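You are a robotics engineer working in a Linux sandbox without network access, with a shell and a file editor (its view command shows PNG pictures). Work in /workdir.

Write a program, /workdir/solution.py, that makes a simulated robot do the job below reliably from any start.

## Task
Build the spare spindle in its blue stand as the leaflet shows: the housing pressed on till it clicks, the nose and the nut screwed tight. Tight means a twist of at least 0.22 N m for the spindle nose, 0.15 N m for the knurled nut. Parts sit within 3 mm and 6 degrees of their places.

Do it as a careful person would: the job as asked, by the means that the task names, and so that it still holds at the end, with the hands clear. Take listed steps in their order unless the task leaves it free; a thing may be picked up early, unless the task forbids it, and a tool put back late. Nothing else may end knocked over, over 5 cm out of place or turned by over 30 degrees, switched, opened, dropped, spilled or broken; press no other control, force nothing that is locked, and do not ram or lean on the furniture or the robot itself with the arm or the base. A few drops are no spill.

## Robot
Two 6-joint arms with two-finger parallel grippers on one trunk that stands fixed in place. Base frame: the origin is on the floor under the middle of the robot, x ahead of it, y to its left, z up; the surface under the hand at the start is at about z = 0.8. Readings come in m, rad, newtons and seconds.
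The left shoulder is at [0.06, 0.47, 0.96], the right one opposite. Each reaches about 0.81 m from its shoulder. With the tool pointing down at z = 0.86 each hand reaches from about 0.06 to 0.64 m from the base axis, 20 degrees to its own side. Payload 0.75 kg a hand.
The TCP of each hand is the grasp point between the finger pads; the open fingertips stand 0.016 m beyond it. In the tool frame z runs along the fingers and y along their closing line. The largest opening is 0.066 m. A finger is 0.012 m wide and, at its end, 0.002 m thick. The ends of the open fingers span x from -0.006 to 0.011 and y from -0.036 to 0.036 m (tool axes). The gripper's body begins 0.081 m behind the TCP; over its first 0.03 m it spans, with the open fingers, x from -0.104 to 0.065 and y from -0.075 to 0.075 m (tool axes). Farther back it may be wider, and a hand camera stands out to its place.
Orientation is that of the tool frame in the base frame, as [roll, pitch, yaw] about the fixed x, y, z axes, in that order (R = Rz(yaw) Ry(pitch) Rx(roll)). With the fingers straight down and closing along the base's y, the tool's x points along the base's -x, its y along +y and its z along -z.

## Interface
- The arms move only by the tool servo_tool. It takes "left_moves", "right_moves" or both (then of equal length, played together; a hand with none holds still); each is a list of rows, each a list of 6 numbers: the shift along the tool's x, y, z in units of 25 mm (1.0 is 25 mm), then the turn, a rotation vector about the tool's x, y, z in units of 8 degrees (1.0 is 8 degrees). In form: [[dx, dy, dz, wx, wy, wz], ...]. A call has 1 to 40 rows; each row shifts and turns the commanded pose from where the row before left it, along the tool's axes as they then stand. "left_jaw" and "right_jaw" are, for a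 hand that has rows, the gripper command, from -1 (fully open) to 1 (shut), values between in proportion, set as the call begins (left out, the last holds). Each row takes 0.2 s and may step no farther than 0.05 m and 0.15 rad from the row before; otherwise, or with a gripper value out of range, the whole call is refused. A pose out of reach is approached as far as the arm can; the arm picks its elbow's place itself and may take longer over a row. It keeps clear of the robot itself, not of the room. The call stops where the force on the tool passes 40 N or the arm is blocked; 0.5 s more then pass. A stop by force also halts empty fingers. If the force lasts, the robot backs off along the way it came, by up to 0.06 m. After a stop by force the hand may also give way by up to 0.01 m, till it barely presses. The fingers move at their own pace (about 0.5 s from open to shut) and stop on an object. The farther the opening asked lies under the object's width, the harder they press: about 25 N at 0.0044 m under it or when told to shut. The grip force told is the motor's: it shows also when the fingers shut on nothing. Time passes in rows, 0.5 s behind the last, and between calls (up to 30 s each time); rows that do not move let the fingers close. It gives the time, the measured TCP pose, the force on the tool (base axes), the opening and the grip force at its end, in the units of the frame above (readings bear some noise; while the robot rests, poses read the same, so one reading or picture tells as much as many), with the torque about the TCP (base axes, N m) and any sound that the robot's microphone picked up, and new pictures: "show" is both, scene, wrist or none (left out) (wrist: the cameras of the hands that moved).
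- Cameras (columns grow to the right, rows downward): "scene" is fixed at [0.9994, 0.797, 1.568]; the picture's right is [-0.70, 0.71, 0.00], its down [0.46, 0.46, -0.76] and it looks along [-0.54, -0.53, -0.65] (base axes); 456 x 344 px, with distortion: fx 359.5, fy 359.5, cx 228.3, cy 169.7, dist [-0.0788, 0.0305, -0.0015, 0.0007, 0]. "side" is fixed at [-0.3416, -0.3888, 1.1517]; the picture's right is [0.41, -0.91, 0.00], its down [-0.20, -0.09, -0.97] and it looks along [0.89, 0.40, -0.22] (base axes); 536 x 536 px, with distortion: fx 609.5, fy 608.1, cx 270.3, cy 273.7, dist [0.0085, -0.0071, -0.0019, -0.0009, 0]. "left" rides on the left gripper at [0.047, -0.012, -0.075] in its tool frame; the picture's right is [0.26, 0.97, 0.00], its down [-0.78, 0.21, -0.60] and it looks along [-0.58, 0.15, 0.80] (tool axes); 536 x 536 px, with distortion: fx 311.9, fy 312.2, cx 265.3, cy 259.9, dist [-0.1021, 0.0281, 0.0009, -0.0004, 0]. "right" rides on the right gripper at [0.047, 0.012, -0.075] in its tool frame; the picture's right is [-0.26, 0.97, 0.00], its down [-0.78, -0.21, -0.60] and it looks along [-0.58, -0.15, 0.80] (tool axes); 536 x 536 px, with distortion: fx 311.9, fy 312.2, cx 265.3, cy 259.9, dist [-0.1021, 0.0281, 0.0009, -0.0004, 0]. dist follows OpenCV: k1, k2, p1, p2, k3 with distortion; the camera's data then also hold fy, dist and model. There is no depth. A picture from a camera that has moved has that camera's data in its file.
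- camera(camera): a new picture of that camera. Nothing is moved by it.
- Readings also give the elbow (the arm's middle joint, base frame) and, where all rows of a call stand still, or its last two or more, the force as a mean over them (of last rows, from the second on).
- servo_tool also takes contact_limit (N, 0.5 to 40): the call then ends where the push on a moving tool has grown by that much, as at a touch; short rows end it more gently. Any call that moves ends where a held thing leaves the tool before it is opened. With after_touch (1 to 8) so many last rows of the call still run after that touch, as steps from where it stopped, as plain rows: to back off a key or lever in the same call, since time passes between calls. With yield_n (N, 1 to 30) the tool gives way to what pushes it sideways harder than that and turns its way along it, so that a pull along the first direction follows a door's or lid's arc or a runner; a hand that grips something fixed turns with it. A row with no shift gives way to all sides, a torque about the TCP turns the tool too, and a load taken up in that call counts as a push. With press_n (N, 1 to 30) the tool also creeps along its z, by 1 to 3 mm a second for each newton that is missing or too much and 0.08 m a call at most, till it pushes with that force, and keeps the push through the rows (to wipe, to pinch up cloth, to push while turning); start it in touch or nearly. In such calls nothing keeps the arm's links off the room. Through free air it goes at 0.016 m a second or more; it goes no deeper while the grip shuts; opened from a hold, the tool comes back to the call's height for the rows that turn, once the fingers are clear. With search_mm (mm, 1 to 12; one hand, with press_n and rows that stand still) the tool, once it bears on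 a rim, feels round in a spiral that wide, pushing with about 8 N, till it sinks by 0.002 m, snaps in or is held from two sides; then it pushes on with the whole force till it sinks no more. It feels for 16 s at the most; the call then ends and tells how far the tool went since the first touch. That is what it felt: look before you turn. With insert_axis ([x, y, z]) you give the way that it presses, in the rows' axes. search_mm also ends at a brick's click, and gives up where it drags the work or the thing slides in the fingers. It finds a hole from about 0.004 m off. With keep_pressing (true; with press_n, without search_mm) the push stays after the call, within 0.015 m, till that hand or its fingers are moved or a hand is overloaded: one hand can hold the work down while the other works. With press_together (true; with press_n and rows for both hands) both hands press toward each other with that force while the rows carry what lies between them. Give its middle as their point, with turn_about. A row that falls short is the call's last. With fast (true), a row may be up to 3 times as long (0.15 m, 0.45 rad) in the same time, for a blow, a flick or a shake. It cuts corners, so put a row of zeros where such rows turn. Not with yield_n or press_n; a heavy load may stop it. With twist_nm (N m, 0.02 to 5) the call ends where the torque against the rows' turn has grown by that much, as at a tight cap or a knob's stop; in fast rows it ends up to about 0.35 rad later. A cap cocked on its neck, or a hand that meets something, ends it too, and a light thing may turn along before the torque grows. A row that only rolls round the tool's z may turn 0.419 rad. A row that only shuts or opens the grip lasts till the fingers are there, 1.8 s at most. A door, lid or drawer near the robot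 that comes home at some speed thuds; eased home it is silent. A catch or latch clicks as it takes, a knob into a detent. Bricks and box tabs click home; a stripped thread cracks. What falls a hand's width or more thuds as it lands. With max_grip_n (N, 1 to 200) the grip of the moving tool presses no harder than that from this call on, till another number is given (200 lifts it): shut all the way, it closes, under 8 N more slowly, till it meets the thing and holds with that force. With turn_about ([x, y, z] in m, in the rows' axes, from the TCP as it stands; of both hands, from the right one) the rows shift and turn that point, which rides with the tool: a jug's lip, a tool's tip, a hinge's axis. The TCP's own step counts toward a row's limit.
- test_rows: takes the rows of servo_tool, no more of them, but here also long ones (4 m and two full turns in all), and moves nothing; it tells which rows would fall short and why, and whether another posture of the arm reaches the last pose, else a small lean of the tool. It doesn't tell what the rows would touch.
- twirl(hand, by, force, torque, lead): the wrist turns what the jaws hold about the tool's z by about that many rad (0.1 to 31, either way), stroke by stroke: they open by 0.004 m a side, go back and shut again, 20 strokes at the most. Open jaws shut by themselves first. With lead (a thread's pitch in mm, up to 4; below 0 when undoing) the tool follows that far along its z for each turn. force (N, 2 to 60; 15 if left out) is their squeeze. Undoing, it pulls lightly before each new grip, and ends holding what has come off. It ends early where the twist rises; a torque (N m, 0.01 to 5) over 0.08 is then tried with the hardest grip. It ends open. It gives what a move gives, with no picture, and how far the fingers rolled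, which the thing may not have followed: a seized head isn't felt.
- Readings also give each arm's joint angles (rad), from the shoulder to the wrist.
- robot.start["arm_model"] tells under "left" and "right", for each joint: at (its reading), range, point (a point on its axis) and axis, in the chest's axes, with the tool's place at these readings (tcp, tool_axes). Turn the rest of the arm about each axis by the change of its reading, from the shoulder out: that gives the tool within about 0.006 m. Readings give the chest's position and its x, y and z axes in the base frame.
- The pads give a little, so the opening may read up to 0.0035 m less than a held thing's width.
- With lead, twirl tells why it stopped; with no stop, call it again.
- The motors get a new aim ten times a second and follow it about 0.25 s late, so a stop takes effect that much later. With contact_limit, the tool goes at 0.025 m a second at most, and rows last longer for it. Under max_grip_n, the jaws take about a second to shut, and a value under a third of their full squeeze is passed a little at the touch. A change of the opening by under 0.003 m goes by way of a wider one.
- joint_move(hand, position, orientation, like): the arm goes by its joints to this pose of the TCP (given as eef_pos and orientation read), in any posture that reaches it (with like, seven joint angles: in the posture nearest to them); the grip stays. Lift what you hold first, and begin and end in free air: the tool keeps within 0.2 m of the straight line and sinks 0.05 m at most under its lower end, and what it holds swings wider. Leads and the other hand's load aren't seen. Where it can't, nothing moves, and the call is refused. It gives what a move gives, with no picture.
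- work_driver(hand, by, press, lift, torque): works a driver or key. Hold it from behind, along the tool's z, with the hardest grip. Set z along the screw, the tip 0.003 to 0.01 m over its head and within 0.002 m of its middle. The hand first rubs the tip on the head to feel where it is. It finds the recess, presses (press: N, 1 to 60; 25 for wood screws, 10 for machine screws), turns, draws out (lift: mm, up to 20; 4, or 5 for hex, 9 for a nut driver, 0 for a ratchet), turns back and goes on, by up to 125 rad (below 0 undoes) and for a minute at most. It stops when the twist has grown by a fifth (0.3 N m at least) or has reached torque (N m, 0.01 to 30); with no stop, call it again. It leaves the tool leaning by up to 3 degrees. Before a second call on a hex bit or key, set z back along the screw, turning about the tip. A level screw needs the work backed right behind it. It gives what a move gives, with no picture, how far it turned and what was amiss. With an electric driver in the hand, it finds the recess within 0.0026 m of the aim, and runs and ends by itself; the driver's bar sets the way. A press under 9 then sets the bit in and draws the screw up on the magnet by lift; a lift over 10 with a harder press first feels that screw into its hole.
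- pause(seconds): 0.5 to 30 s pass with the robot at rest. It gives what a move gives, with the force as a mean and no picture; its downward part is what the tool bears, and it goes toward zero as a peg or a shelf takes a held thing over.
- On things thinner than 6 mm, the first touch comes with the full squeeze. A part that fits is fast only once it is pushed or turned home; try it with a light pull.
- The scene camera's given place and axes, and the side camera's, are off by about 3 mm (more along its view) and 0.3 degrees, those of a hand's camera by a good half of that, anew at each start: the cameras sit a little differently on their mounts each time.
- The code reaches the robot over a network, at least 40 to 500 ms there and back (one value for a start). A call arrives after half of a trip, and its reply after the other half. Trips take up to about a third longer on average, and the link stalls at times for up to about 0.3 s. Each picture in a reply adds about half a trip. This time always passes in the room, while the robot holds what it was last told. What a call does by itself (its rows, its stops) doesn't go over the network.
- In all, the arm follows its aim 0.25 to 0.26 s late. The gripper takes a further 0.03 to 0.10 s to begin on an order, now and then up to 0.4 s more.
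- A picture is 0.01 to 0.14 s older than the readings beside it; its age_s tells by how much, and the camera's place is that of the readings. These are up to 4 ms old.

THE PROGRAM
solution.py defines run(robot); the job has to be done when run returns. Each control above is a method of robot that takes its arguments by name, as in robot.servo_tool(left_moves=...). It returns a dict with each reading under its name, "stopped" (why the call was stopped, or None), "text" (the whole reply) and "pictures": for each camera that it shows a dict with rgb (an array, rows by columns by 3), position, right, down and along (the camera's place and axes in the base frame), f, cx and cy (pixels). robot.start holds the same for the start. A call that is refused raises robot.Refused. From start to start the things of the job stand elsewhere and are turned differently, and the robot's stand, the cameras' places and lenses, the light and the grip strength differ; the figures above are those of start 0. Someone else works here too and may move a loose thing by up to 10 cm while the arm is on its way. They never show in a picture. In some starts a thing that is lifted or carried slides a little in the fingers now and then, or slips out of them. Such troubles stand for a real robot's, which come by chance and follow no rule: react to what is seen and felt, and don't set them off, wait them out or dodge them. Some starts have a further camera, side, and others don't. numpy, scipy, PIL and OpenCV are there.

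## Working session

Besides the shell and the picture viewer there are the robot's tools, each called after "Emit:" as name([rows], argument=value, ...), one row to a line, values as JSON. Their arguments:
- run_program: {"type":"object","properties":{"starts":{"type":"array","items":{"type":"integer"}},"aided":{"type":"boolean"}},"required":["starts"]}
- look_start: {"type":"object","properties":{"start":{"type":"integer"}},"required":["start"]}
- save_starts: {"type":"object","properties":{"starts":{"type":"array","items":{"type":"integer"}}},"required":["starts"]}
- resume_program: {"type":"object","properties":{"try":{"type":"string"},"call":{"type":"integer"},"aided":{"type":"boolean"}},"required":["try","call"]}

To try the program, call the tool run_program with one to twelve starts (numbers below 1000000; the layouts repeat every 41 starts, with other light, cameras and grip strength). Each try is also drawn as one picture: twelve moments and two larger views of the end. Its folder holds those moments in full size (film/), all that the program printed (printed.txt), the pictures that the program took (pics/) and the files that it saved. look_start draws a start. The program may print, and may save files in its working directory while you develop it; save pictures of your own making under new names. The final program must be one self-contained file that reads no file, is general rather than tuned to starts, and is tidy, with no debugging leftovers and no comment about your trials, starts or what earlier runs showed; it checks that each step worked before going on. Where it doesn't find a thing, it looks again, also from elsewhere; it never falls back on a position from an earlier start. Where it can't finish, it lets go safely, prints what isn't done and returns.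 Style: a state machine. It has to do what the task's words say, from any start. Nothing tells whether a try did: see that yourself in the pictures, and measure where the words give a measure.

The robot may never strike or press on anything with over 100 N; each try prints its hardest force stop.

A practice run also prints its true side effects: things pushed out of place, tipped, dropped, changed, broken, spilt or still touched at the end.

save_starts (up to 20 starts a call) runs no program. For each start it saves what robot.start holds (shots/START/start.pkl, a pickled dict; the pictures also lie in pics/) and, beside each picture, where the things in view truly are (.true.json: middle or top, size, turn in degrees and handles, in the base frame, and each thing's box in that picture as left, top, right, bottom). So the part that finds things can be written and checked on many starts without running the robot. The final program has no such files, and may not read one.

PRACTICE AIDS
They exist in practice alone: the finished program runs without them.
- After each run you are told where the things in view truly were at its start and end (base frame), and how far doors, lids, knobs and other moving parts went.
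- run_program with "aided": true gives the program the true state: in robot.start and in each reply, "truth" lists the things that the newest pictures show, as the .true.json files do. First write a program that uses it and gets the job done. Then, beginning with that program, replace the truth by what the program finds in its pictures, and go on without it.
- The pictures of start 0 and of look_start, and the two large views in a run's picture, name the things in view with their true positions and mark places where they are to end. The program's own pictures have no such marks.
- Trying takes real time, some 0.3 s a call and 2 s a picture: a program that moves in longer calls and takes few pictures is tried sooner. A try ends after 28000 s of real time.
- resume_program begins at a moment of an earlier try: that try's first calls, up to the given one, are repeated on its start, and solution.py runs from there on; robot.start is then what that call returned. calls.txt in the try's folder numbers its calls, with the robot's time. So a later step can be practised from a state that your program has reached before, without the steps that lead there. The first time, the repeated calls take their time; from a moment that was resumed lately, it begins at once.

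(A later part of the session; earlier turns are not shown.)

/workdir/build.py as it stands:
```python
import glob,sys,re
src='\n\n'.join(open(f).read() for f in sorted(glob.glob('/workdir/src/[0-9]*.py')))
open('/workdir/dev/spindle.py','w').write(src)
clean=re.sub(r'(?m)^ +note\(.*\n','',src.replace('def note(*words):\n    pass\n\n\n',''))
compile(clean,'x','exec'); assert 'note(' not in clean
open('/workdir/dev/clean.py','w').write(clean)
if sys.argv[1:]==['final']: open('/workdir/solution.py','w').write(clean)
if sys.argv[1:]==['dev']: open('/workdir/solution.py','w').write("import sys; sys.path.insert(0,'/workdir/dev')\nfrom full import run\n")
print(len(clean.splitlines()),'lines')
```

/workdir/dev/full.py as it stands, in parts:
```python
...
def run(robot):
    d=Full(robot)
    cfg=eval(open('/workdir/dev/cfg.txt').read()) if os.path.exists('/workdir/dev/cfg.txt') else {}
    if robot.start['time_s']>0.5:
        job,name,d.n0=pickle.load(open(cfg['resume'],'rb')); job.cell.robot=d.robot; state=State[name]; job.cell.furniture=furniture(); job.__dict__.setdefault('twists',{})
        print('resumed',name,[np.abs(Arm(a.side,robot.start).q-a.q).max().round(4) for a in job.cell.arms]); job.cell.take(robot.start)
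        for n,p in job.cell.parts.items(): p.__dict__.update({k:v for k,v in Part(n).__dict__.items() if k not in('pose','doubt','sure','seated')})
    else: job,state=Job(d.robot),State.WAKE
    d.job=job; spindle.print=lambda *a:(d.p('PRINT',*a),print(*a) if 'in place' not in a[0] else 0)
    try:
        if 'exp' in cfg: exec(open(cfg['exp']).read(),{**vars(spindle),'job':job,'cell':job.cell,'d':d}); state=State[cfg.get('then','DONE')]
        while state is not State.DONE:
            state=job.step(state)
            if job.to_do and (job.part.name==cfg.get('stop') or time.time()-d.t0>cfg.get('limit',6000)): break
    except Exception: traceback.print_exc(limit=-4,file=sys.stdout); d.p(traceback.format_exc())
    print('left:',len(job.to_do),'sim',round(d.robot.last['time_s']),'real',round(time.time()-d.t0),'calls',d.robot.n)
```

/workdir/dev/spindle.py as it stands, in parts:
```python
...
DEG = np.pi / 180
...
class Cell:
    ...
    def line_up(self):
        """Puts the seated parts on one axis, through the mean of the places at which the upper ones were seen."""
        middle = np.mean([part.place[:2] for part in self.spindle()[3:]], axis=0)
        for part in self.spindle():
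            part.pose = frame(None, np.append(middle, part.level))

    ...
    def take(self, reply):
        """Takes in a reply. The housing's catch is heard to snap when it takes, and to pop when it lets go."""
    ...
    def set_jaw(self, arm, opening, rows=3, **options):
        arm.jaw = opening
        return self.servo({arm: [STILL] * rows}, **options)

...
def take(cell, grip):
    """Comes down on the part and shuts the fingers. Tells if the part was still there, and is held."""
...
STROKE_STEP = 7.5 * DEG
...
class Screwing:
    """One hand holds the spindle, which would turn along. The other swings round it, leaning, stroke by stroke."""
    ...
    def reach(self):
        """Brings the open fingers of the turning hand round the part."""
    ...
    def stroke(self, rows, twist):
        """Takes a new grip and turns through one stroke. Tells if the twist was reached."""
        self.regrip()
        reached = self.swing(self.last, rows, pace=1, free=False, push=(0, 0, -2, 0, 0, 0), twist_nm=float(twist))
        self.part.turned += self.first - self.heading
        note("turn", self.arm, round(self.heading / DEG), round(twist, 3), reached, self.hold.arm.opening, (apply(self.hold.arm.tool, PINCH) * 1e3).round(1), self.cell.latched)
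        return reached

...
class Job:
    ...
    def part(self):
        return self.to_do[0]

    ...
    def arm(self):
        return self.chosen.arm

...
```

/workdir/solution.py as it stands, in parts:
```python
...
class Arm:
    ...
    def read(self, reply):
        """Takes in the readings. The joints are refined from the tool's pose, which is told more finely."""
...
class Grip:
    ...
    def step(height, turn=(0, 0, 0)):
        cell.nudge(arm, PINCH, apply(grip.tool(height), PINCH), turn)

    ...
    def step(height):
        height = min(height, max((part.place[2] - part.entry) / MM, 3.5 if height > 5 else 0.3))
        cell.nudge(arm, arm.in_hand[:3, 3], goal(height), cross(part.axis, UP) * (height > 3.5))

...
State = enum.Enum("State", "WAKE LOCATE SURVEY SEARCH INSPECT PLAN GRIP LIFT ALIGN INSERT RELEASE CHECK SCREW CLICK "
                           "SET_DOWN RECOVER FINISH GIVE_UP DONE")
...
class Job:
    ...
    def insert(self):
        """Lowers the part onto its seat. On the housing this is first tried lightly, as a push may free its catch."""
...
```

Emit:
run_program(starts=[205,210,211,212])

```text
start 205: the program ran to its end; ended at 1534 s after 674 calls; force stops 0; side effects: none; picture: runs/055_start205/film.png
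truly, at the start (base frame, m): rear cover middle [0.349, 0.209, 0.823], turned -38.0 degrees; small bearing middle [0.26, -0.135, 0.811], turned -45.0 degrees; rotor middle [0.475, 0.215, 0.89], turned -90.0 degrees; cooling fan middle [0.248, 0.063, 0.805], turned 162.0 degrees; large bearing middle [0.347, -0.319, 0.806], turned 153.0 degrees; dust ring middle [0.425, -0.192, 0.814], turned 3.0 degrees; brass collet middle [0.311, -0.212, 0.819], turned 135.0 degrees; long trimming burr middle [0.485, -0.23, 0.835], turned -90.0 degrees; motor housing middle [0.355, 0.106, 0.847], turned 146.0 degrees; spindle nose middle [0.46, -0.135, 0.828], turned -90.0 degrees; knurled nut middle [0.371, -0.15, 0.821], turned -117.0 degrees; spindle build stand middle [0.395, -0.01, 0.826], turned -90.0 degrees; spindle kit board middle [0.4, -0.01, 0.82], turned -90.0 degrees; toggle clamp lever middle [0.629, -0.097, 0.917], turned to -0.0 degrees (shut 0.0, open 62.0); black router burr middle [0.69, 0.181, 0.85], turned 0.0 degrees; collet nut middle [0.69, 0.208, 0.85], turned 0.0 degrees
truly, at the end (base frame, m): rear cover middle [0.395, -0.01, 0.848], turned -131.0 degrees; small bearing middle [0.394, -0.01, 0.861], turned -158.0 degrees; rotor middle [0.394, -0.011, 0.917], turned -11.0 degrees; cooling fan middle [0.394, -0.011, 0.932], turned 14.0 degrees; large bearing middle [0.394, -0.01, 0.943], turned 150.0 degrees; dust ring middle [0.395, -0.01, 0.96], turned 106.0 degrees; brass collet middle [0.394, -0.011, 0.994], turned 108.0 degrees; long trimming burr middle [0.394, -0.011, 1.01], turned 124.0 degrees; motor housing middle [0.395, -0.01, 0.892], turned 118.0 degrees; spindle nose middle [0.395, -0.01, 0.937], turned -82.0 degrees; knurled nut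 middle [0.394, -0.011, 0.995], turned -5.0 degrees; spindle build stand middle [0.395, -0.01, 0.826], turned -90.0 degrees; spindle leaflet middle [0.397, 0.547, 0.933], turned -97.0 degrees; spindle kit board middle [0.4, -0.01, 0.82], turned -90.0 degrees
truly, parts that move: toggle clamp lever turns from 0 (shut) to 62 (open) degrees: -0 at the start, -0 to -0 on the way, -0 at the end; toggle clamp arm turns from -1 (shut) to 100 (open) degrees: 0 at the start, 0 to 0 on the way, 0 at the end
The rear cover is in place.
The small bearing is in place.
The rotor is in place.
The motor housing is in place.
The cooling fan is in place.
The large bearing is in place.
The spindle nose took a twist of 0.29 N m.
The spindle nose is in place.
The dust ring is in place.
The brass collet is in place.
The long trimming burr is in place.
The knurled nut took a twist of 0.22 N m.
The knurled nut is in place.
The spindle is built.

start 210: the program ran to its end; ended at 1271 s after 602 calls; force stops 0; side effects: none; picture: runs/055_start210/film.png
truly, at the start (base frame, m): rear cover middle [0.272, -0.024, 0.823], turned 151.0 degrees; small bearing middle [0.458, 0.117, 0.816], turned 73.0 degrees; rotor middle [0.475, 0.215, 0.89], turned -90.0 degrees; cooling fan middle [0.331, 0.257, 0.815], turned -95.0 degrees; large bearing middle [0.252, -0.198, 0.806], turned -150.0 degrees; dust ring middle [0.314, 0.084, 0.814], turned -45.0 degrees; brass collet middle [0.376, -0.123, 0.819], turned -20.0 degrees; long trimming burr middle [0.485, -0.23, 0.835], turned -90.0 degrees; motor housing middle [0.387, 0.126, 0.847], turned 40.0 degrees; spindle nose middle [0.283, -0.315, 0.823], turned 178.0 degrees; knurled nut middle [0.302, -0.118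, 0.821], turned 162.0 degrees; spindle build stand middle [0.395, -0.01, 0.826], turned -90.0 degrees; spindle kit board middle [0.4, -0.01, 0.82], turned -90.0 degrees; toggle clamp lever middle [0.629, -0.097, 0.917], turned to -0.0 degrees (shut 0.0, open 62.0); black router burr middle [0.69, 0.181, 0.85], turned 0.0 degrees; collet nut middle [0.69, 0.208, 0.85], turned 0.0 degrees
truly, at the end (base frame, m): rear cover middle [0.395, -0.01, 0.848], turned 160.0 degrees; small bearing middle [0.395, -0.01, 0.861], turned -53.0 degrees; rotor middle [0.395, -0.01, 0.917], turned -13.0 degrees; cooling fan middle [0.395, -0.01, 0.932], turned -95.0 degrees; large bearing middle [0.395, -0.01, 0.943], turned -109.0 degrees; dust ring middle [0.395, -0.01, 0.96], turned -66.0 degrees; brass collet middle [0.395, -0.01, 0.994], turned 157.0 degrees; long trimming burr middle [0.395, -0.01, 1.01], turned 116.0 degrees; motor housing middle [0.395, -0.01, 0.892], turned 50.0 degrees; spindle nose middle [0.395, -0.01, 0.937], turned -14.0 degrees; knurled nut middle [0.395, -0.01, 0.995], turned -66.0 degrees; spindle leaflet middle [0.404, 0.513, 0.933], turned -90.0 degrees; spindle build stand middle [0.395, -0.01, 0.826], turned -90.0 degrees; spindle kit board middle [0.4, -0.01, 0.82], turned -90.0 degrees
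truly, parts that move: toggle clamp lever turns from 0 (shut) to 62 (open) degrees: -0 at the start, -0 to -0 on the way, -0 at the end; toggle clamp arm turns from -1 (shut) to 100 (open) degrees: 0 at the start, 0 to 0 on the way, 0 at the end
The rear cover is in place.
The small bearing is in place.
The rotor is in place.
The motor housing is in place.
The cooling fan is in place.
The large bearing is in place.
The spindle nose took a twist of 0.29 N m.
The spindle nose is in place.
The dust ring is in place.
The brass collet is in place.
The long trimming burr is in place.
The knurled nut took a twist of 0.22 N m.
The knurled nut is in place.
The spindle is built.

start 211: the program ran to its end; ended at 1181 s after 606 calls; force stops 0; side effects: none; picture: runs/055_start211/film.png
truly, at the start (base frame, m): rear cover middle [0.41, 0.155, 0.823], turned -95.0 degrees; small bearing middle [0.389, 0.242, 0.816], turned -57.0 degrees; rotor middle [0.475, 0.215, 0.89], turned -90.0 degrees; cooling fan middle [0.298, 0.245, 0.815], turned 132.0 degrees; large bearing middle [0.263, -0.21, 0.813], turned 15.0 degrees; dust ring middle [0.337, -0.245, 0.814], turned 35.0 degrees; brass collet middle [0.455, -0.112, 0.819], turned 1.0 degrees; long trimming burr middle [0.485, -0.23, 0.835], turned -90.0 degrees; motor housing middle [0.442, 0.084, 0.847], turned 178.0 degrees; spindle nose middle [0.378, -0.164, 0.828], turned -79.0 degrees; knurled nut middle [0.388, -0.268, 0.821], turned -164.0 degrees; spindle build stand middle [0.395, -0.01, 0.826], turned -90.0 degrees; spindle kit board middle [0.4, -0.01, 0.82], turned -90.0 degrees; toggle clamp lever middle [0.629, -0.097, 0.917], turned to -0.0 degrees (shut 0.0, open 62.0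); black router burr middle [0.69, 0.181, 0.85], turned 0.0 degrees; collet nut middle [0.69, 0.208, 0.85], turned 0.0 degrees
truly, at the end (base frame, m): rear cover middle [0.394, -0.009, 0.848], turned -130.0 degrees; small bearing middle [0.394, -0.009, 0.861], turned 156.0 degrees; rotor middle [0.394, -0.009, 0.917], turned 167.0 degrees; cooling fan middle [0.394, -0.009, 0.932], turned -31.0 degrees; large bearing middle [0.394, -0.009, 0.943], turned -158.0 degrees; dust ring middle [0.394, -0.009, 0.96], turned 66.0 degrees; brass collet middle [0.394, -0.009, 0.994], turned -7.0 degrees; long trimming burr middle [0.394, -0.009, 1.01], turned -59.0 degrees; motor housing middle [0.394, -0.009, 0.892], turned 165.0 degrees; spindle nose middle [0.394, -0.009, 0.937], turned -56.0 degrees; knurled nut middle [0.394, -0.009, 0.995], turned -56.0 degrees; spindle leaflet middle [0.393, 0.511, 0.933], turned -83.0 degrees; spindle build stand middle [0.394, -0.01, 0.826], turned -90.0 degrees; spindle kit board middle [0.4, -0.01, 0.82], turned -90.0 degrees
truly, parts that move: toggle clamp lever turns from 0 (shut) to 62 (open) degrees: -0 at the start, -0 to -0 on the way, -0 at the end; toggle clamp arm turns from -1 (shut) to 100 (open) degrees: 0 at the start, 0 to 0 on the way, 0 at the end
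The rear cover is in place.
The small bearing is in place.
The rotor is in place.
The motor housing is in place.
The cooling fan is in place.
The large bearing is in place.
The spindle nose took a twist of 0.29 N m.
The spindle nose is in place.
The dust ring is in place.
The brass collet is in place.
The long trimming burr is in place.
The knurled nut took a twist of 0.24 N m.
The knurled nut is in place.
The spindle is built.

start 212: the program ran to its end; ended at 1362 s after 663 calls; force stops 0; side effects: none; picture: runs/055_start212/film.png
truly, at the start (base frame, m): rear cover middle [0.283, 0.266, 0.823], turned 98.0 degrees; small bearing middle [0.376, 0.225, 0.816], turned -14.0 degrees; rotor middle [0.475, 0.215, 0.89], turned -90.0 degrees; cooling fan middle [0.273, 0.09, 0.815], turned -75.0 degrees; large bearing middle [0.393, -0.133, 0.816], turned -151.0 degrees; dust ring middle [0.314, -0.127, 0.814], turned -127.0 degrees; brass collet middle [0.412, -0.181, 0.819], turned 104.0 degrees; long trimming burr middle [0.485, -0.23, 0.835], turned -90.0 degrees; motor housing middle [0.448, 0.094, 0.847], turned 39.0 degrees; spindle nose middle [0.46, -0.135, 0.828], turned -90.0 degrees; knurled nut middle [0.448, -0.282, 0.821], turned 179.0 degrees; spindle build stand middle [0.395, -0.01, 0.826], turned -90.0 degrees; spindle kit board middle [0.4, -0.01, 0.82], turned -90.0 degrees; toggle clamp lever middle [0.629, -0.097, 0.917], turned to -0.0 degrees (shut 0.0, open 62.0); black router burr middle [0.69, 0.181, 0.85], turned 0.0 degrees; collet nut middle [0.69, 0.208, 0.85], turned 0.0 degrees
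truly, at the end (base frame, m): rear cover middle [0.395, -0.009, 0.848], turned -42.0 degrees; small bearing middle [0.395, -0.009, 0.861], turned -156.0 degrees; rotor middle [0.395, -0.009, 0.917], turned -73.0 degrees; cooling fan middle [0.395, -0.009, 0.932], turned 35.0 degrees; large bearing middle [0.395, -0.009, 0.943], turned 146.0 degrees; dust ring middle [0.395, -0.009, 0.96], turned -108.0 degrees; brass collet middle [0.395, -0.009, 0.994], turned -62.0 degrees; long trimming burr middle [0.395, -0.009, 1.01], turned 57.0 degrees; motor housing middle [0.395, -0.009, 0.892], turned 20.0 degrees; spindle nose middle [0.395, -0.009, 0.937], turned -64.0 degrees; knurled nut middle [0.395, -0.009, 0.995], turned 43.0 degrees; spindle leaflet middle [0.39, 0.535, 0.933], turned -87.0 degrees; spindle build stand middle [0.395, -0.009, 0.826], turned -90.0 degrees
truly, parts that move: toggle clamp lever turns from 0 (shut) to 62 (open) degrees: -0 at the start, -0 to -0 on the way, -0 at the end; toggle clamp arm turns from -1 (shut) to 100 (open) degrees: 0 at the start, 0 to 0 on the way, 0 at the end
The rear cover is in place.
The small bearing is in place.
The rotor is in place.
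The motor housing is in place.
The cooling fan is in place.
The large bearing is in place.
The spindle nose took a twist of 0.29 N m.
The spindle nose is in place.
The dust ring is in place.
The brass collet is in place.
The long trimming burr is in place.
The knurled nut took a twist of 0.20 N m.
The knurled nut is in place.
The spindle is built.
```

View /workdir/runs/055_start205/film.png

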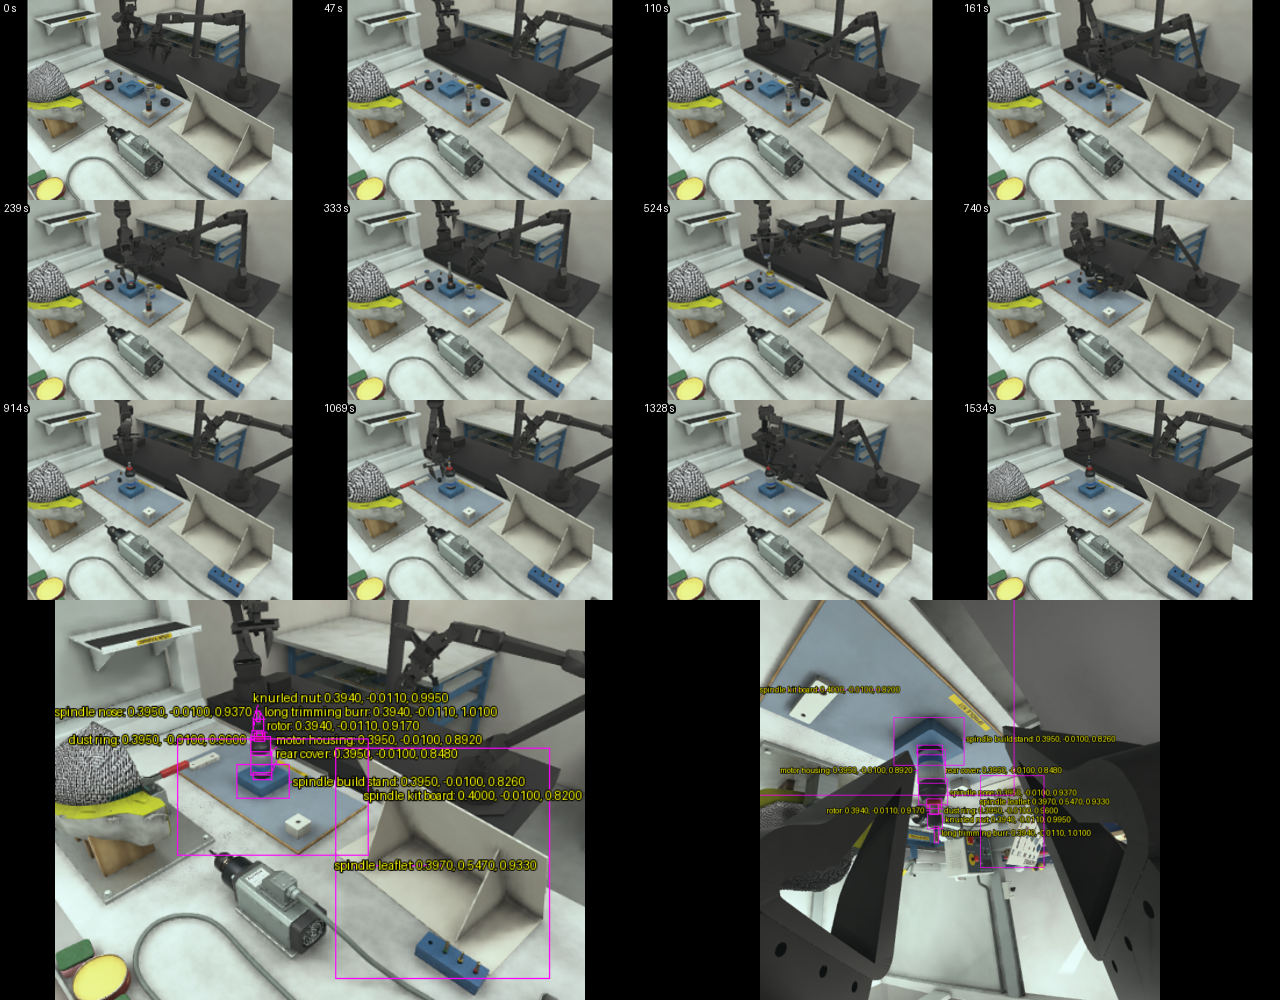

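```bash
cd /workdir; cp solution.py ckpt/solution_055.py; ls runs/055_start205 runs/055_start205/film; tail -5 runs/055_start205/calls.txt | cut -c1-250; ls runs/054_start166/ck | grep SCREW; cat dev/exp_screw.py | head -30; cat dev/logw.py
```

```text
runs/055_start205:
calls.txt
film
film.png
pics
printed.txt
solution.py

runs/055_start205/film:
00_0s.png
01_47s.png
02_110s.png
03_161s.png
04_239s.png
05_333s.png
06_524s.png
07_740s.png
08_914s.png
09_1069s.png
10_1328s.png
11_1534s.png
670 1518.1 s servo_tool
671 1521.9 s servo_tool
672 1522.9 s servo_tool
673 1528.7 s servo_tool
674 1533.6 s servo_tool
298_606.9_SCREW.pkl
492_1036.1_SCREW.pkl
import sys; sys.path.insert(0,'/workdir/dev')
from exp_all import *
def yaws(d,names,cam):
    T={t['name']:t for t in d.robot.camera(camera=cam).get('truth',[])}
    d.p('TRUTH',' | '.join(f"{n.split()[-1]} {(np.array(T[n]['centre'])-d.S-d.cell.parts[n].shape.middle)*1e3} t{T[n]['tilt']} y{T[n]['yaw']}" for n in names if n in T))
def arc(arm,part,lean,h0,h1,z0,z1,centre):
    n=1+int(abs(h1-h0)/(10*DEG)); path=[arm.q]
    for s in np.arange(1,n+1)/n:
        path.append(arm.joints_for(leaning(np.r_[centre[:2],z0+(z1-z0)*s+part.grip],h0+(h1-h0)*s,lean),path[-1]))
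    return path[1:]
def heading_of(tool): return np.arctan2(-tool[0,1],tool[1,1])
def test(robot):
    d=Dev(robot); st=d.load(); c=d.cell; arm=[a for a in c.arms if a.held][0]; part=arm.held; o=c.other(arm)
    names=['spindle nose','motor housing','rear cover','rotor']
    c.ease(arm,UP*5*MM); h=heading_of(arm.tool); mid=arm.heading(UP*0); lean=25*DEG; d.p('heading',h/DEG,mid/DEG); z=0.114
    def rep(w): d.p(w,round(heading_of(arm.tool)/DEG,1),'pinch',apply(arm.tool,PINCH)*1e3,'F',arm.force,'T',arm.torque,'lag',(arm.lag()*1e3).round(0),round(arm.opening*1e3,1),*snd(d.robot.last))
    yaws(d,names,o.side); rep('start'); held=part; arm.held=None
    for k in range(4):
        for h1 in np.arange(h-25*DEG,mid-55*DEG,-25*DEG):
            c.follow({arm:arc(arm,part,lean,h,h1,z,z,np.zeros(3))},pace=0.4,push=(0,0,-3,0,0,0),free=False); h=h1; rep('turn')
        yaws(d,names,o.side)
        z=apply(arm.tool,PINCH)[2]-part.grip
        c.follow({arm:[arm.q]},free=False); c.set_jaw(arm,0.066); rep('open')
        h1=mid+50*DEG; c.follow({arm:arc(arm,part,lean,h,h1,z,z,np.zeros(3))},pace=0.6); h=h1; rep('back')
        c.nudge(arm,PINCH,UP*(z+part.grip)); c.set_jaw(arm,0); rep('shut')
        yaws(d,names,o.side)
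def test2(robot):
    d=Dev(robot); st=d.load(); c=d.cell; arm=[a for a in c.arms if a.held][0]; part=arm.held; o=c.other(arm)
    names=['spindle nose','motor housing','rear cover','rotor']
    c.ease(arm,UP*5*MM); h=heading_of(arm.tool); mid=arm.heading(UP*0); lean=25*DEG; z=0.114
"""Development wrapper: logs every call and reply."""
import pickle, cv2, numpy as np, time, os
class Log:
    def __init__(s, robot, path='log.pkl'):
        s._r=robot; s.Refused=robot.Refused; s.start=robot.start; s.n=0; s._f=open(path,'wb'); s.tag=''
        s._put('start',{},robot.start,0)
    def _put(s,name,kw,r,dt):
        q=dict(r)
        if 'pictures' in q and q['pictures']:
            q['pictures']={c:{**p,'rgb':cv2.imencode('.png',np.ascontiguousarray(p['rgb']))[1]} for c,p in q['pictures'].items()}
        pickle.dump(dict(n=s.n,name=name,kw=kw,r=q,dt=dt,tag=s.tag),s._f); s._f.flush()
    def __getattr__(s,name):
        f=getattr(s._r,name)
        def g(**kw):
            t=time.time(); s.n+=1
            try: r=f(**kw)
            except s.Refused as e:
                s._put(name,kw,{'refused':str(e)},time.time()-t); raise
            s._put(name,kw,r,time.time()-t); s.last=r; return r
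        return g
def load(path,decode=True):
    out=[]
    with open(path,'rb') as f:
        while True:
            try: e=pickle.load(f)
            except EOFError: break
            if decode:
                for p in (e['r'].get('pictures') or {}).values(): p['rgb']=cv2.imdecode(p['rgb'],1)
            if out and e['name']=='camera': e['r']={**{k:x for k,x in out[-1]['r'].items() if k!='pictures'},**e['r']}
            out.append(e)
    return out
```

```bash
cd /workdir; cat > dev/e5.py <<'EOF'
cell.line_up(); s=Screwing(cell,job.part); s.hold.take(); s.reach()
def rel():
    T={x['name']:x for x in d.robot.last.get('truth') or []}
    if 'rotor' not in T or 'knurled nut' not in T: return 0,0
    return round((T['knurled nut']['yaw']-T['rotor']['yaw']+180)%360-180,2),T['rotor']['yaw']
def go(tag,rows,twist=1.0):
    before=rel(); r=s.stroke(rows,twist); d.p('EXP',tag,rows,twist,r,'rel,rotor',rel(),'turned',round(s.part.turned/DEG),'t',d.robot.last['time_s'],'grip',d.robot.last[s.hold.arm.side+'_grip_force'],cell.latched)
    return abs((rel()[1]-before[1]+180)%360-180)
def grip(n): cell.set_jaw(s.hold.arm,0,3,max_grip_n=n)
N=round((s.first-s.last)/STROKE_STEP)
while s.part.turned<1100*DEG: go('run',N)
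grip(9)
for k in range(6):
    if go('g9',N)>25: break
go('g9',N); go('g9',N)
for g in (14,20):
    grip(g); go(f'g{g}',N); go(f'g{g}',N)
for tw in (0.24,0.222,0.204,0.186,0.168,0.15,0.132): go('g20 slow',36,tw)
grip(26); go('g26',N); go('g26',N)
grip(200); go('g33',N); go('g33',N)
for k in range(6): go('g33 slow',36)
d.p('EXP',[x for x in d.robot.last.get('truth') if x['name']=='knurled nut'])
s.first,s.last=s.last,s.first
for g in (14,20,26,200):
    grip(g); go(f'undo g{g}',N)
EOF
echo "dict(resume='/workdir/runs/054_start166/ck/492_1036.1_SCREW.pkl',exp='/workdir/dev/e5.py')" > dev/cfg.txt; python build.py dev
```

```text
2371 lines
```

Emit:
resume_program(try="054_start166", call=492, aided=true)

```text
start 166: the program ran to its end; ended at 1081 s after 19 calls; force stops 0; side effects: sp rotor is still touched; sp nose is still touched; picture: runs/056_start166/film.png
truly, at the start (base frame, m): rear cover middle [0.471, 0.099, 0.823], turned -173.0 degrees; small bearing middle [0.365, -0.114, 0.816], turned -143.0 degrees; rotor middle [0.475, 0.215, 0.89], turned -90.0 degrees; cooling fan middle [0.255, 0.163, 0.811], turned -43.0 degrees; large bearing middle [0.361, -0.18, 0.816], turned 0.0 degrees; dust ring middle [0.278, 0.006, 0.814], turned -143.0 degrees; brass collet middle [0.421, -0.272, 0.819], turned -170.0 degrees; long trimming burr middle [0.485, -0.23, 0.835], turned -90.0 degrees; motor housing middle [0.399, 0.155, 0.847], turned 87.0 degrees; spindle nose middle [0.316, -0.258, 0.828], turned -116.0 degrees; knurled nut middle [0.248, -0.092, 0.812], turned 92.0 degrees; spindle build stand middle [0.395, -0.01, 0.826], turned -90.0 degrees; spindle kit board middle [0.4, -0.01, 0.82], turned -90.0 degrees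; toggle clamp lever middle [0.629, -0.097, 0.917], turned to -0.0 degrees (shut 0.0, open 62.0); black router burr middle [0.69, 0.181, 0.85], turned 0.0 degrees; collet nut middle [0.69, 0.208, 0.85], turned 0.0 degrees
truly, at the end (base frame, m): rear cover middle [0.395, -0.01, 0.848], turned 76.0 degrees; small bearing middle [0.395, -0.01, 0.861], turned -131.0 degrees; rotor middle [0.396, -0.01, 0.917], turned -180.0 degrees; large bearing middle [0.396, -0.01, 0.943], turned 1.0 degrees; dust ring middle [0.271, -0.003, 0.814], turned -109.0 degrees; brass collet middle [0.421, -0.272, 0.819], turned -171.0 degrees; long trimming burr middle [0.485, -0.23, 0.835], turned -90.0 degrees; motor housing middle [0.396, -0.01, 0.893], turned 32.0 degrees; spindle nose middle [0.396, -0.01, 0.938], turned 18.0 degrees; knurled nut middle [0.259, -0.082, 0.812], turned 90.0 degrees; spindle build stand middle [0.395, -0.01, 0.826], turned -90.0 degrees; spindle kit board middle [0.4, -0.01, 0.82], turned -90.0 degrees; toggle clamp lever middle [0.629, -0.097, 0.917], turned to -0.0 degrees (shut 0.0, open 62.0); black router burr middle [0.69, 0.181, 0.85], turned 0.0 degrees; collet nut middle [0.69, 0.208, 0.85], turned 0.0 degrees; toggle clamp arm middle [0.768, -0.097, 0.916], turned to 0.0 degrees (shut -1.0, open 100.0)
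truly, parts that move: toggle clamp lever turns from 0 (shut) to 62 (open) degrees: -0 at the start, -0 to -0 on the way, -0 at the end; toggle clamp arm turns from -1 (shut) to 100 (open) degrees: 0 at the start, 0 to 0 on the way, 0 at the end
resumed SCREW [np.float64(0.0051), np.float64(0.0923)]
Traceback (most recent call last):
  File "<string>", line 11, in <module>
  File "<string>", line 7, in go
  File "/workdir/dev/spindle.py", line 2071, in stroke
    self.regrip()
    ~~~~~~~~~~~^^
  File "/workdir/dev/spindle.py", line 2067, in regrip
    raise Trouble(f"a hand lost its grip while the {self.part.name} was turned")
spindle.Trouble: a hand lost its grip while the knurled nut was turned
left: 1 sim 1081 real 63 calls 19
```

```bash
cd /workdir; python - <<'EOF'
s=open('dev/full.py').read()
s=s.replace("""        if 'exp' in cfg: exec(""","""        while 'at' in cfg and state is not State.DONE and job.to_do and (state.name,job.part.name)!=cfg['at']: state=job.step(state)
        if 'exp' in cfg: exec(""")
open('dev/full.py','w').write(s)
EOF
echo "dict(at=('SCREW','knurled nut'),exp='/workdir/dev/e5.py')" > dev/cfg.txt; cat solution.py; python -c "
import sys; sys.path.insert(0,'dev'); import full"
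```

```text
import sys; sys.path.insert(0,'/workdir/dev')
from full import run
```

Emit:
run_program(starts=[166,161,153,143], aided=true)

```text
start 166: the program ran to its end; ended at 1386 s after 650 calls; force stops 0; side effects: sp rotor is still touched; sp nut is still touched; picture: runs/057_start166/film.png
truly, at the start (base frame, m): rear cover middle [0.471, 0.099, 0.823], turned -173.0 degrees; small bearing middle [0.365, -0.114, 0.816], turned -143.0 degrees; rotor middle [0.475, 0.215, 0.89], turned -90.0 degrees; cooling fan middle [0.255, 0.163, 0.811], turned -43.0 degrees; large bearing middle [0.361, -0.18, 0.816], turned 0.0 degrees; dust ring middle [0.278, 0.006, 0.814], turned -143.0 degrees; brass collet middle [0.421, -0.272, 0.819], turned -170.0 degrees; long trimming burr middle [0.485, -0.23, 0.835], turned -90.0 degrees; motor housing middle [0.399, 0.155, 0.847], turned 87.0 degrees; spindle nose middle [0.316, -0.258, 0.828], turned -116.0 degrees; knurled nut middle [0.248, -0.092, 0.812], turned 92.0 degrees; spindle build stand middle [0.395, -0.01, 0.826], turned -90.0 degrees; spindle kit board middle [0.4, -0.01, 0.82], turned -90.0 degrees; toggle clamp lever middle [0.629, -0.097, 0.917], turned to -0.0 degrees (shut 0.0, open 62.0); black router burr middle [0.69, 0.181, 0.85], turned 0.0 degrees; collet nut middle [0.69, 0.208, 0.85], turned 0.0 degrees
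truly, at the end (base frame, m): rear cover middle [0.395, -0.01, 0.848], turned 89.0 degrees; small bearing middle [0.395, -0.01, 0.861], turned 160.0 degrees; rotor middle [0.395, -0.01, 0.917], turned -110.0 degrees; large bearing middle [0.395, -0.01, 0.944], turned 83.0 degrees; dust ring middle [0.395, -0.01, 0.96], turned 174.0 degrees; brass collet middle [0.396, -0.01, 0.994], turned 38.0 degrees; long trimming burr middle [0.396, -0.01, 1.01], turned 24.0 degrees; motor housing middle [0.395, -0.01, 0.891], turned 44.0 degrees; spindle nose middle [0.395, -0.01, 0.937], turned 25.0 degrees; knurled nut middle [0.396, -0.01, 0.995], turned -73.0 degrees; spindle build stand middle [0.395, -0.01, 0.826], turned -90.0 degrees; spindle kit board middle [0.4, -0.01, 0.82], turned -90.0 degrees; toggle clamp lever middle [0.629, -0.097, 0.917], turned to -0.0 degrees (shut 0.0, open 62.0); black router burr middle [0.69, 0.181, 0.85], turned 0.0 degrees; collet nut middle [0.69, 0.208, 0.85], turned 0.0 degrees; toggle clamp arm middle [0.768, -0.097, 0.916], turned to 0.0 degrees (shut -1.0, open 100.0)
truly, parts that move: toggle clamp lever turns from 0 (shut) to 62 (open) degrees: -0 at the start, -0 to -0 on the way, -0 at the end; toggle clamp arm turns from -1 (shut) to 100 (open) degrees: 0 at the start, 0 to 0 on the way, 0 at the end
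The spindle nose took a twist of 0.29 N m.
left: 1 sim 1386 real 2477 calls 650

start 161: the program ran to its end; ended at 1765 s after 689 calls; force stops 0; side effects: sp rotor is still touched; sp nut is still touched; picture: runs/057_start161/film.png
truly, at the start (base frame, m): rear cover middle [0.276, 0.187, 0.819], turned -95.0 degrees; small bearing middle [0.264, -0.159, 0.813], turned 0.0 degrees; rotor middle [0.475, 0.115, 0.89], turned -90.0 degrees; cooling fan middle [0.253, 0.02, 0.81], turned 123.0 degrees; large bearing middle [0.282, -0.29, 0.816], turned -41.0 degrees; dust ring middle [0.354, -0.345, 0.814], turned 169.0 degrees; brass collet middle [0.244, -0.213, 0.809], turned 40.0 degrees; long trimming burr middle [0.485, -0.33, 0.835], turned -90.0 degrees; motor housing middle [0.437, -0.007, 0.847], turned -149.0 degrees; spindle nose middle [0.431, -0.274, 0.828], turned -139.0 degrees; knurled nut middle [0.377, -0.406, 0.811], turned 147.0 degrees; spindle build stand middle [0.395, -0.11, 0.826], turned -90.0 degrees; spindle kit board middle [0.4, -0.11, 0.82], turned -90.0 degrees; toggle clamp lever middle [0.629, -0.197, 0.917], turned to -0.0 degrees (shut 0.0, open 62.0); carbon offcut middle [0.715, -0.379, 0.911], turned -90.0 degrees; black router burr middle [0.69, 0.081, 0.85], turned 0.0 degrees
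truly, at the end (base frame, m): rear cover middle [0.395, -0.111, 0.848], turned 174.0 degrees; small bearing middle [0.395, -0.111, 0.861], turned 118.0 degrees; rotor middle [0.395, -0.111, 0.917], turned -169.0 degrees; cooling fan middle [0.395, -0.111, 0.932], turned 26.0 degrees; large bearing middle [0.395, -0.111, 0.944], turned 95.0 degrees; dust ring middle [0.395, -0.111, 0.96], turned -155.0 degrees; brass collet middle [0.396, -0.111, 0.994], turned -103.0 degrees; long trimming burr middle [0.396, -0.111, 1.01], turned -71.0 degrees; motor housing middle [0.395, -0.111, 0.892], turned -117.0 degrees; spindle nose middle [0.395, -0.111, 0.937], turned -133.0 degrees; knurled nut middle [0.396, -0.111, 0.995], turned -83.0 degrees; spindle build stand middle [0.395, -0.11, 0.826], turned -90.0 degrees; spindle kit board middle [0.4, -0.11, 0.82], turned -90.0 degrees; toggle clamp lever middle [0.629, -0.197, 0.917], turned to -0.0 degrees (shut 0.0, open 62.0); collet nut middle [0.69, 0.108, 0.85], turned 0.0 degrees; toggle clamp arm middle [0.768, -0.197, 0.916], turned to 0.0 degrees (shut -1.0, open 100.0)
truly, parts that move: toggle clamp lever turns from 0 (shut) to 62 (open) degrees: -0 at the start, -0 to -0 on the way, -0 at the end; toggle clamp arm turns from -1 (shut) to 100 (open) degrees: 0 at the start, 0 to 0 on the way, 0 at the end
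The spindle nose took a twist of 0.29 N m.
left: 1 sim 1765 real 3036 calls 689

start 153: the program ran to its end; ended at 1338 s after 653 calls; force stops 0; side effects: sp rotor is still touched; sp nut is still touched; picture: runs/057_start153/film.png
truly, at the start (base frame, m): rear cover middle [0.283, 0.049, 0.823], turned -95.0 degrees; small bearing middle [0.275, 0.119, 0.816], turned -72.0 degrees; rotor middle [0.475, 0.215, 0.89], turned -90.0 degrees; cooling fan middle [0.297, 0.3, 0.805], turned -178.0 degrees; large bearing middle [0.314, -0.298, 0.813], turned -154.0 degrees; dust ring middle [0.353, -0.158, 0.814], turned 45.0 degrees; brass collet middle [0.333, -0.228, 0.819], turned -159.0 degrees; long trimming burr middle [0.485, -0.23, 0.835], turned -90.0 degrees; motor housing middle [0.419, 0.109, 0.847], turned 3.0 degrees; spindle nose middle [0.464, -0.305, 0.825], turned -49.0 degrees; knurled nut middle [0.445, -0.119, 0.821], turned -32.0 degrees; spindle build stand middle [0.395, -0.01, 0.826], turned -90.0 degrees; spindle kit board middle [0.4, -0.01, 0.82], turned -90.0 degrees; toggle clamp lever middle [0.629, -0.097, 0.917], turned to -0.0 degrees (shut 0.0, open 62.0); carbon offcut middle [0.715, -0.279, 0.911], turned -90.0 degrees; black router burr middle [0.69, 0.181, 0.85], turned 0.0 degrees
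truly, at the end (base frame, m): rear cover middle [0.395, -0.01, 0.848], turned -113.0 degrees; small bearing middle [0.395, -0.01, 0.861], turned -144.0 degrees; rotor middle [0.395, -0.01, 0.917], turned -10.0 degrees; cooling fan middle [0.395, -0.01, 0.932], turned -111.0 degrees; large bearing middle [0.395, -0.01, 0.943], turned 58.0 degrees; dust ring middle [0.395, -0.01, 0.96], turned 72.0 degrees; brass collet middle [0.394, -0.01, 0.994], turned 127.0 degrees; long trimming burr middle [0.394, -0.01, 1.01], turned 123.0 degrees; motor housing middle [0.395, -0.01, 0.892], turned -17.0 degrees; spindle nose middle [0.395, -0.01, 0.937], turned 61.0 degrees; knurled nut middle [0.394, -0.01, 0.995], turned 112.0 degrees; spindle build stand middle [0.395, -0.01, 0.826], turned -90.0 degrees; spindle kit board middle [0.4, -0.01, 0.82], turned -90.0 degrees; toggle clamp lever middle [0.629, -0.097, 0.917], turned to -0.0 degrees (shut 0.0, open 62.0); black router burr middle [0.69, 0.181, 0.85], turned 0.0 degrees; collet nut middle [0.69, 0.208, 0.85], turned 0.0 degrees
truly, parts that move: toggle clamp lever turns from 0 (shut) to 62 (open) degrees: -0 at the start, -0 to -0 on the way, -0 at the end; toggle clamp arm turns from -1 (shut) to 100 (open) degrees: 0 at the start, 0 to 0 on the way, 0 at the end
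The spindle nose took a twist of 0.29 N m.
left: 1 sim 1338 real 2404 calls 653

start 143: the program ran to its end; ended at 1528 s after 690 calls; force stops 0; side effects: sp rotor is still touched; sp nut is still touched; picture: runs/057_start143/film.png
truly, at the start (base frame, m): rear cover middle [0.387, 0.07, 0.823], turned -84.0 degrees; small bearing middle [0.44, 0.307, 0.816], turned -4.0 degrees; rotor middle [0.575, 0.315, 0.89], turned -90.0 degrees; cooling fan middle [0.384, 0.367, 0.815], turned -135.0 degrees; large bearing middle [0.463, -0.188, 0.816], turned 33.0 degrees; dust ring middle [0.402, -0.037, 0.814], turned 21.0 degrees; brass collet middle [0.453, -0.071, 0.819], turned 44.0 degrees; long trimming burr middle [0.585, -0.13, 0.835], turned -90.0 degrees; motor housing middle [0.515, 0.25, 0.847], turned -172.0 degrees; spindle nose middle [0.572, -0.05, 0.828], turned 14.0 degrees; knurled nut middle [0.355, -0.168, 0.815], turned 41.0 degrees; spindle build stand middle [0.495, 0.09, 0.826], turned -90.0 degrees; spindle kit board middle [0.5, 0.09, 0.82], turned -90.0 degrees; toggle clamp lever middle [0.729, 0.003, 0.917], turned to -0.0 degrees (shut 0.0, open 62.0)
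truly, at the end (base frame, m): rear cover middle [0.496, 0.091, 0.848], turned -76.0 degrees; small bearing middle [0.496, 0.091, 0.861], turned -95.0 degrees; rotor middle [0.495, 0.091, 0.917], turned -163.0 degrees; cooling fan middle [0.496, 0.091, 0.932], turned 81.0 degrees; large bearing middle [0.495, 0.091, 0.944], turned 129.0 degrees; dust ring middle [0.495, 0.091, 0.96], turned 33.0 degrees; brass collet middle [0.495, 0.091, 0.994], turned 44.0 degrees; long trimming burr middle [0.495, 0.091, 1.01], turned -35.0 degrees; motor housing middle [0.496, 0.091, 0.892], turned 158.0 degrees; spindle nose middle [0.496, 0.091, 0.937], turned 25.0 degrees; knurled nut middle [0.495, 0.091, 0.995], turned -128.0 degrees; spindle build stand middle [0.496, 0.09, 0.826], turned -90.0 degrees; spindle kit board middle [0.501, 0.09, 0.82], turned -90.0 degrees; toggle clamp lever middle [0.729, 0.003, 0.917], turned to -0.0 degrees (shut 0.0, open 62.0); black router burr middle [0.79, 0.281, 0.85], turned 0.0 degrees; toggle clamp arm middle [0.868, 0.003, 0.916], turned to 0.0 degrees (shut -1.0, open 100.0)
truly, parts that move: toggle clamp lever turns from 0 (shut) to 62 (open) degrees: -0 at the start, -0 to -0 on the way, -0 at the end; toggle clamp arm turns from -1 (shut) to 100 (open) degrees: 0 at the start, 0 to 0 on the way, 0 at the end
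The spindle nose took a twist of 0.29 N m.
LIFT: the knurled nut slipped out of the right hand
left: 1 sim 1528 real 2623 calls 690
```

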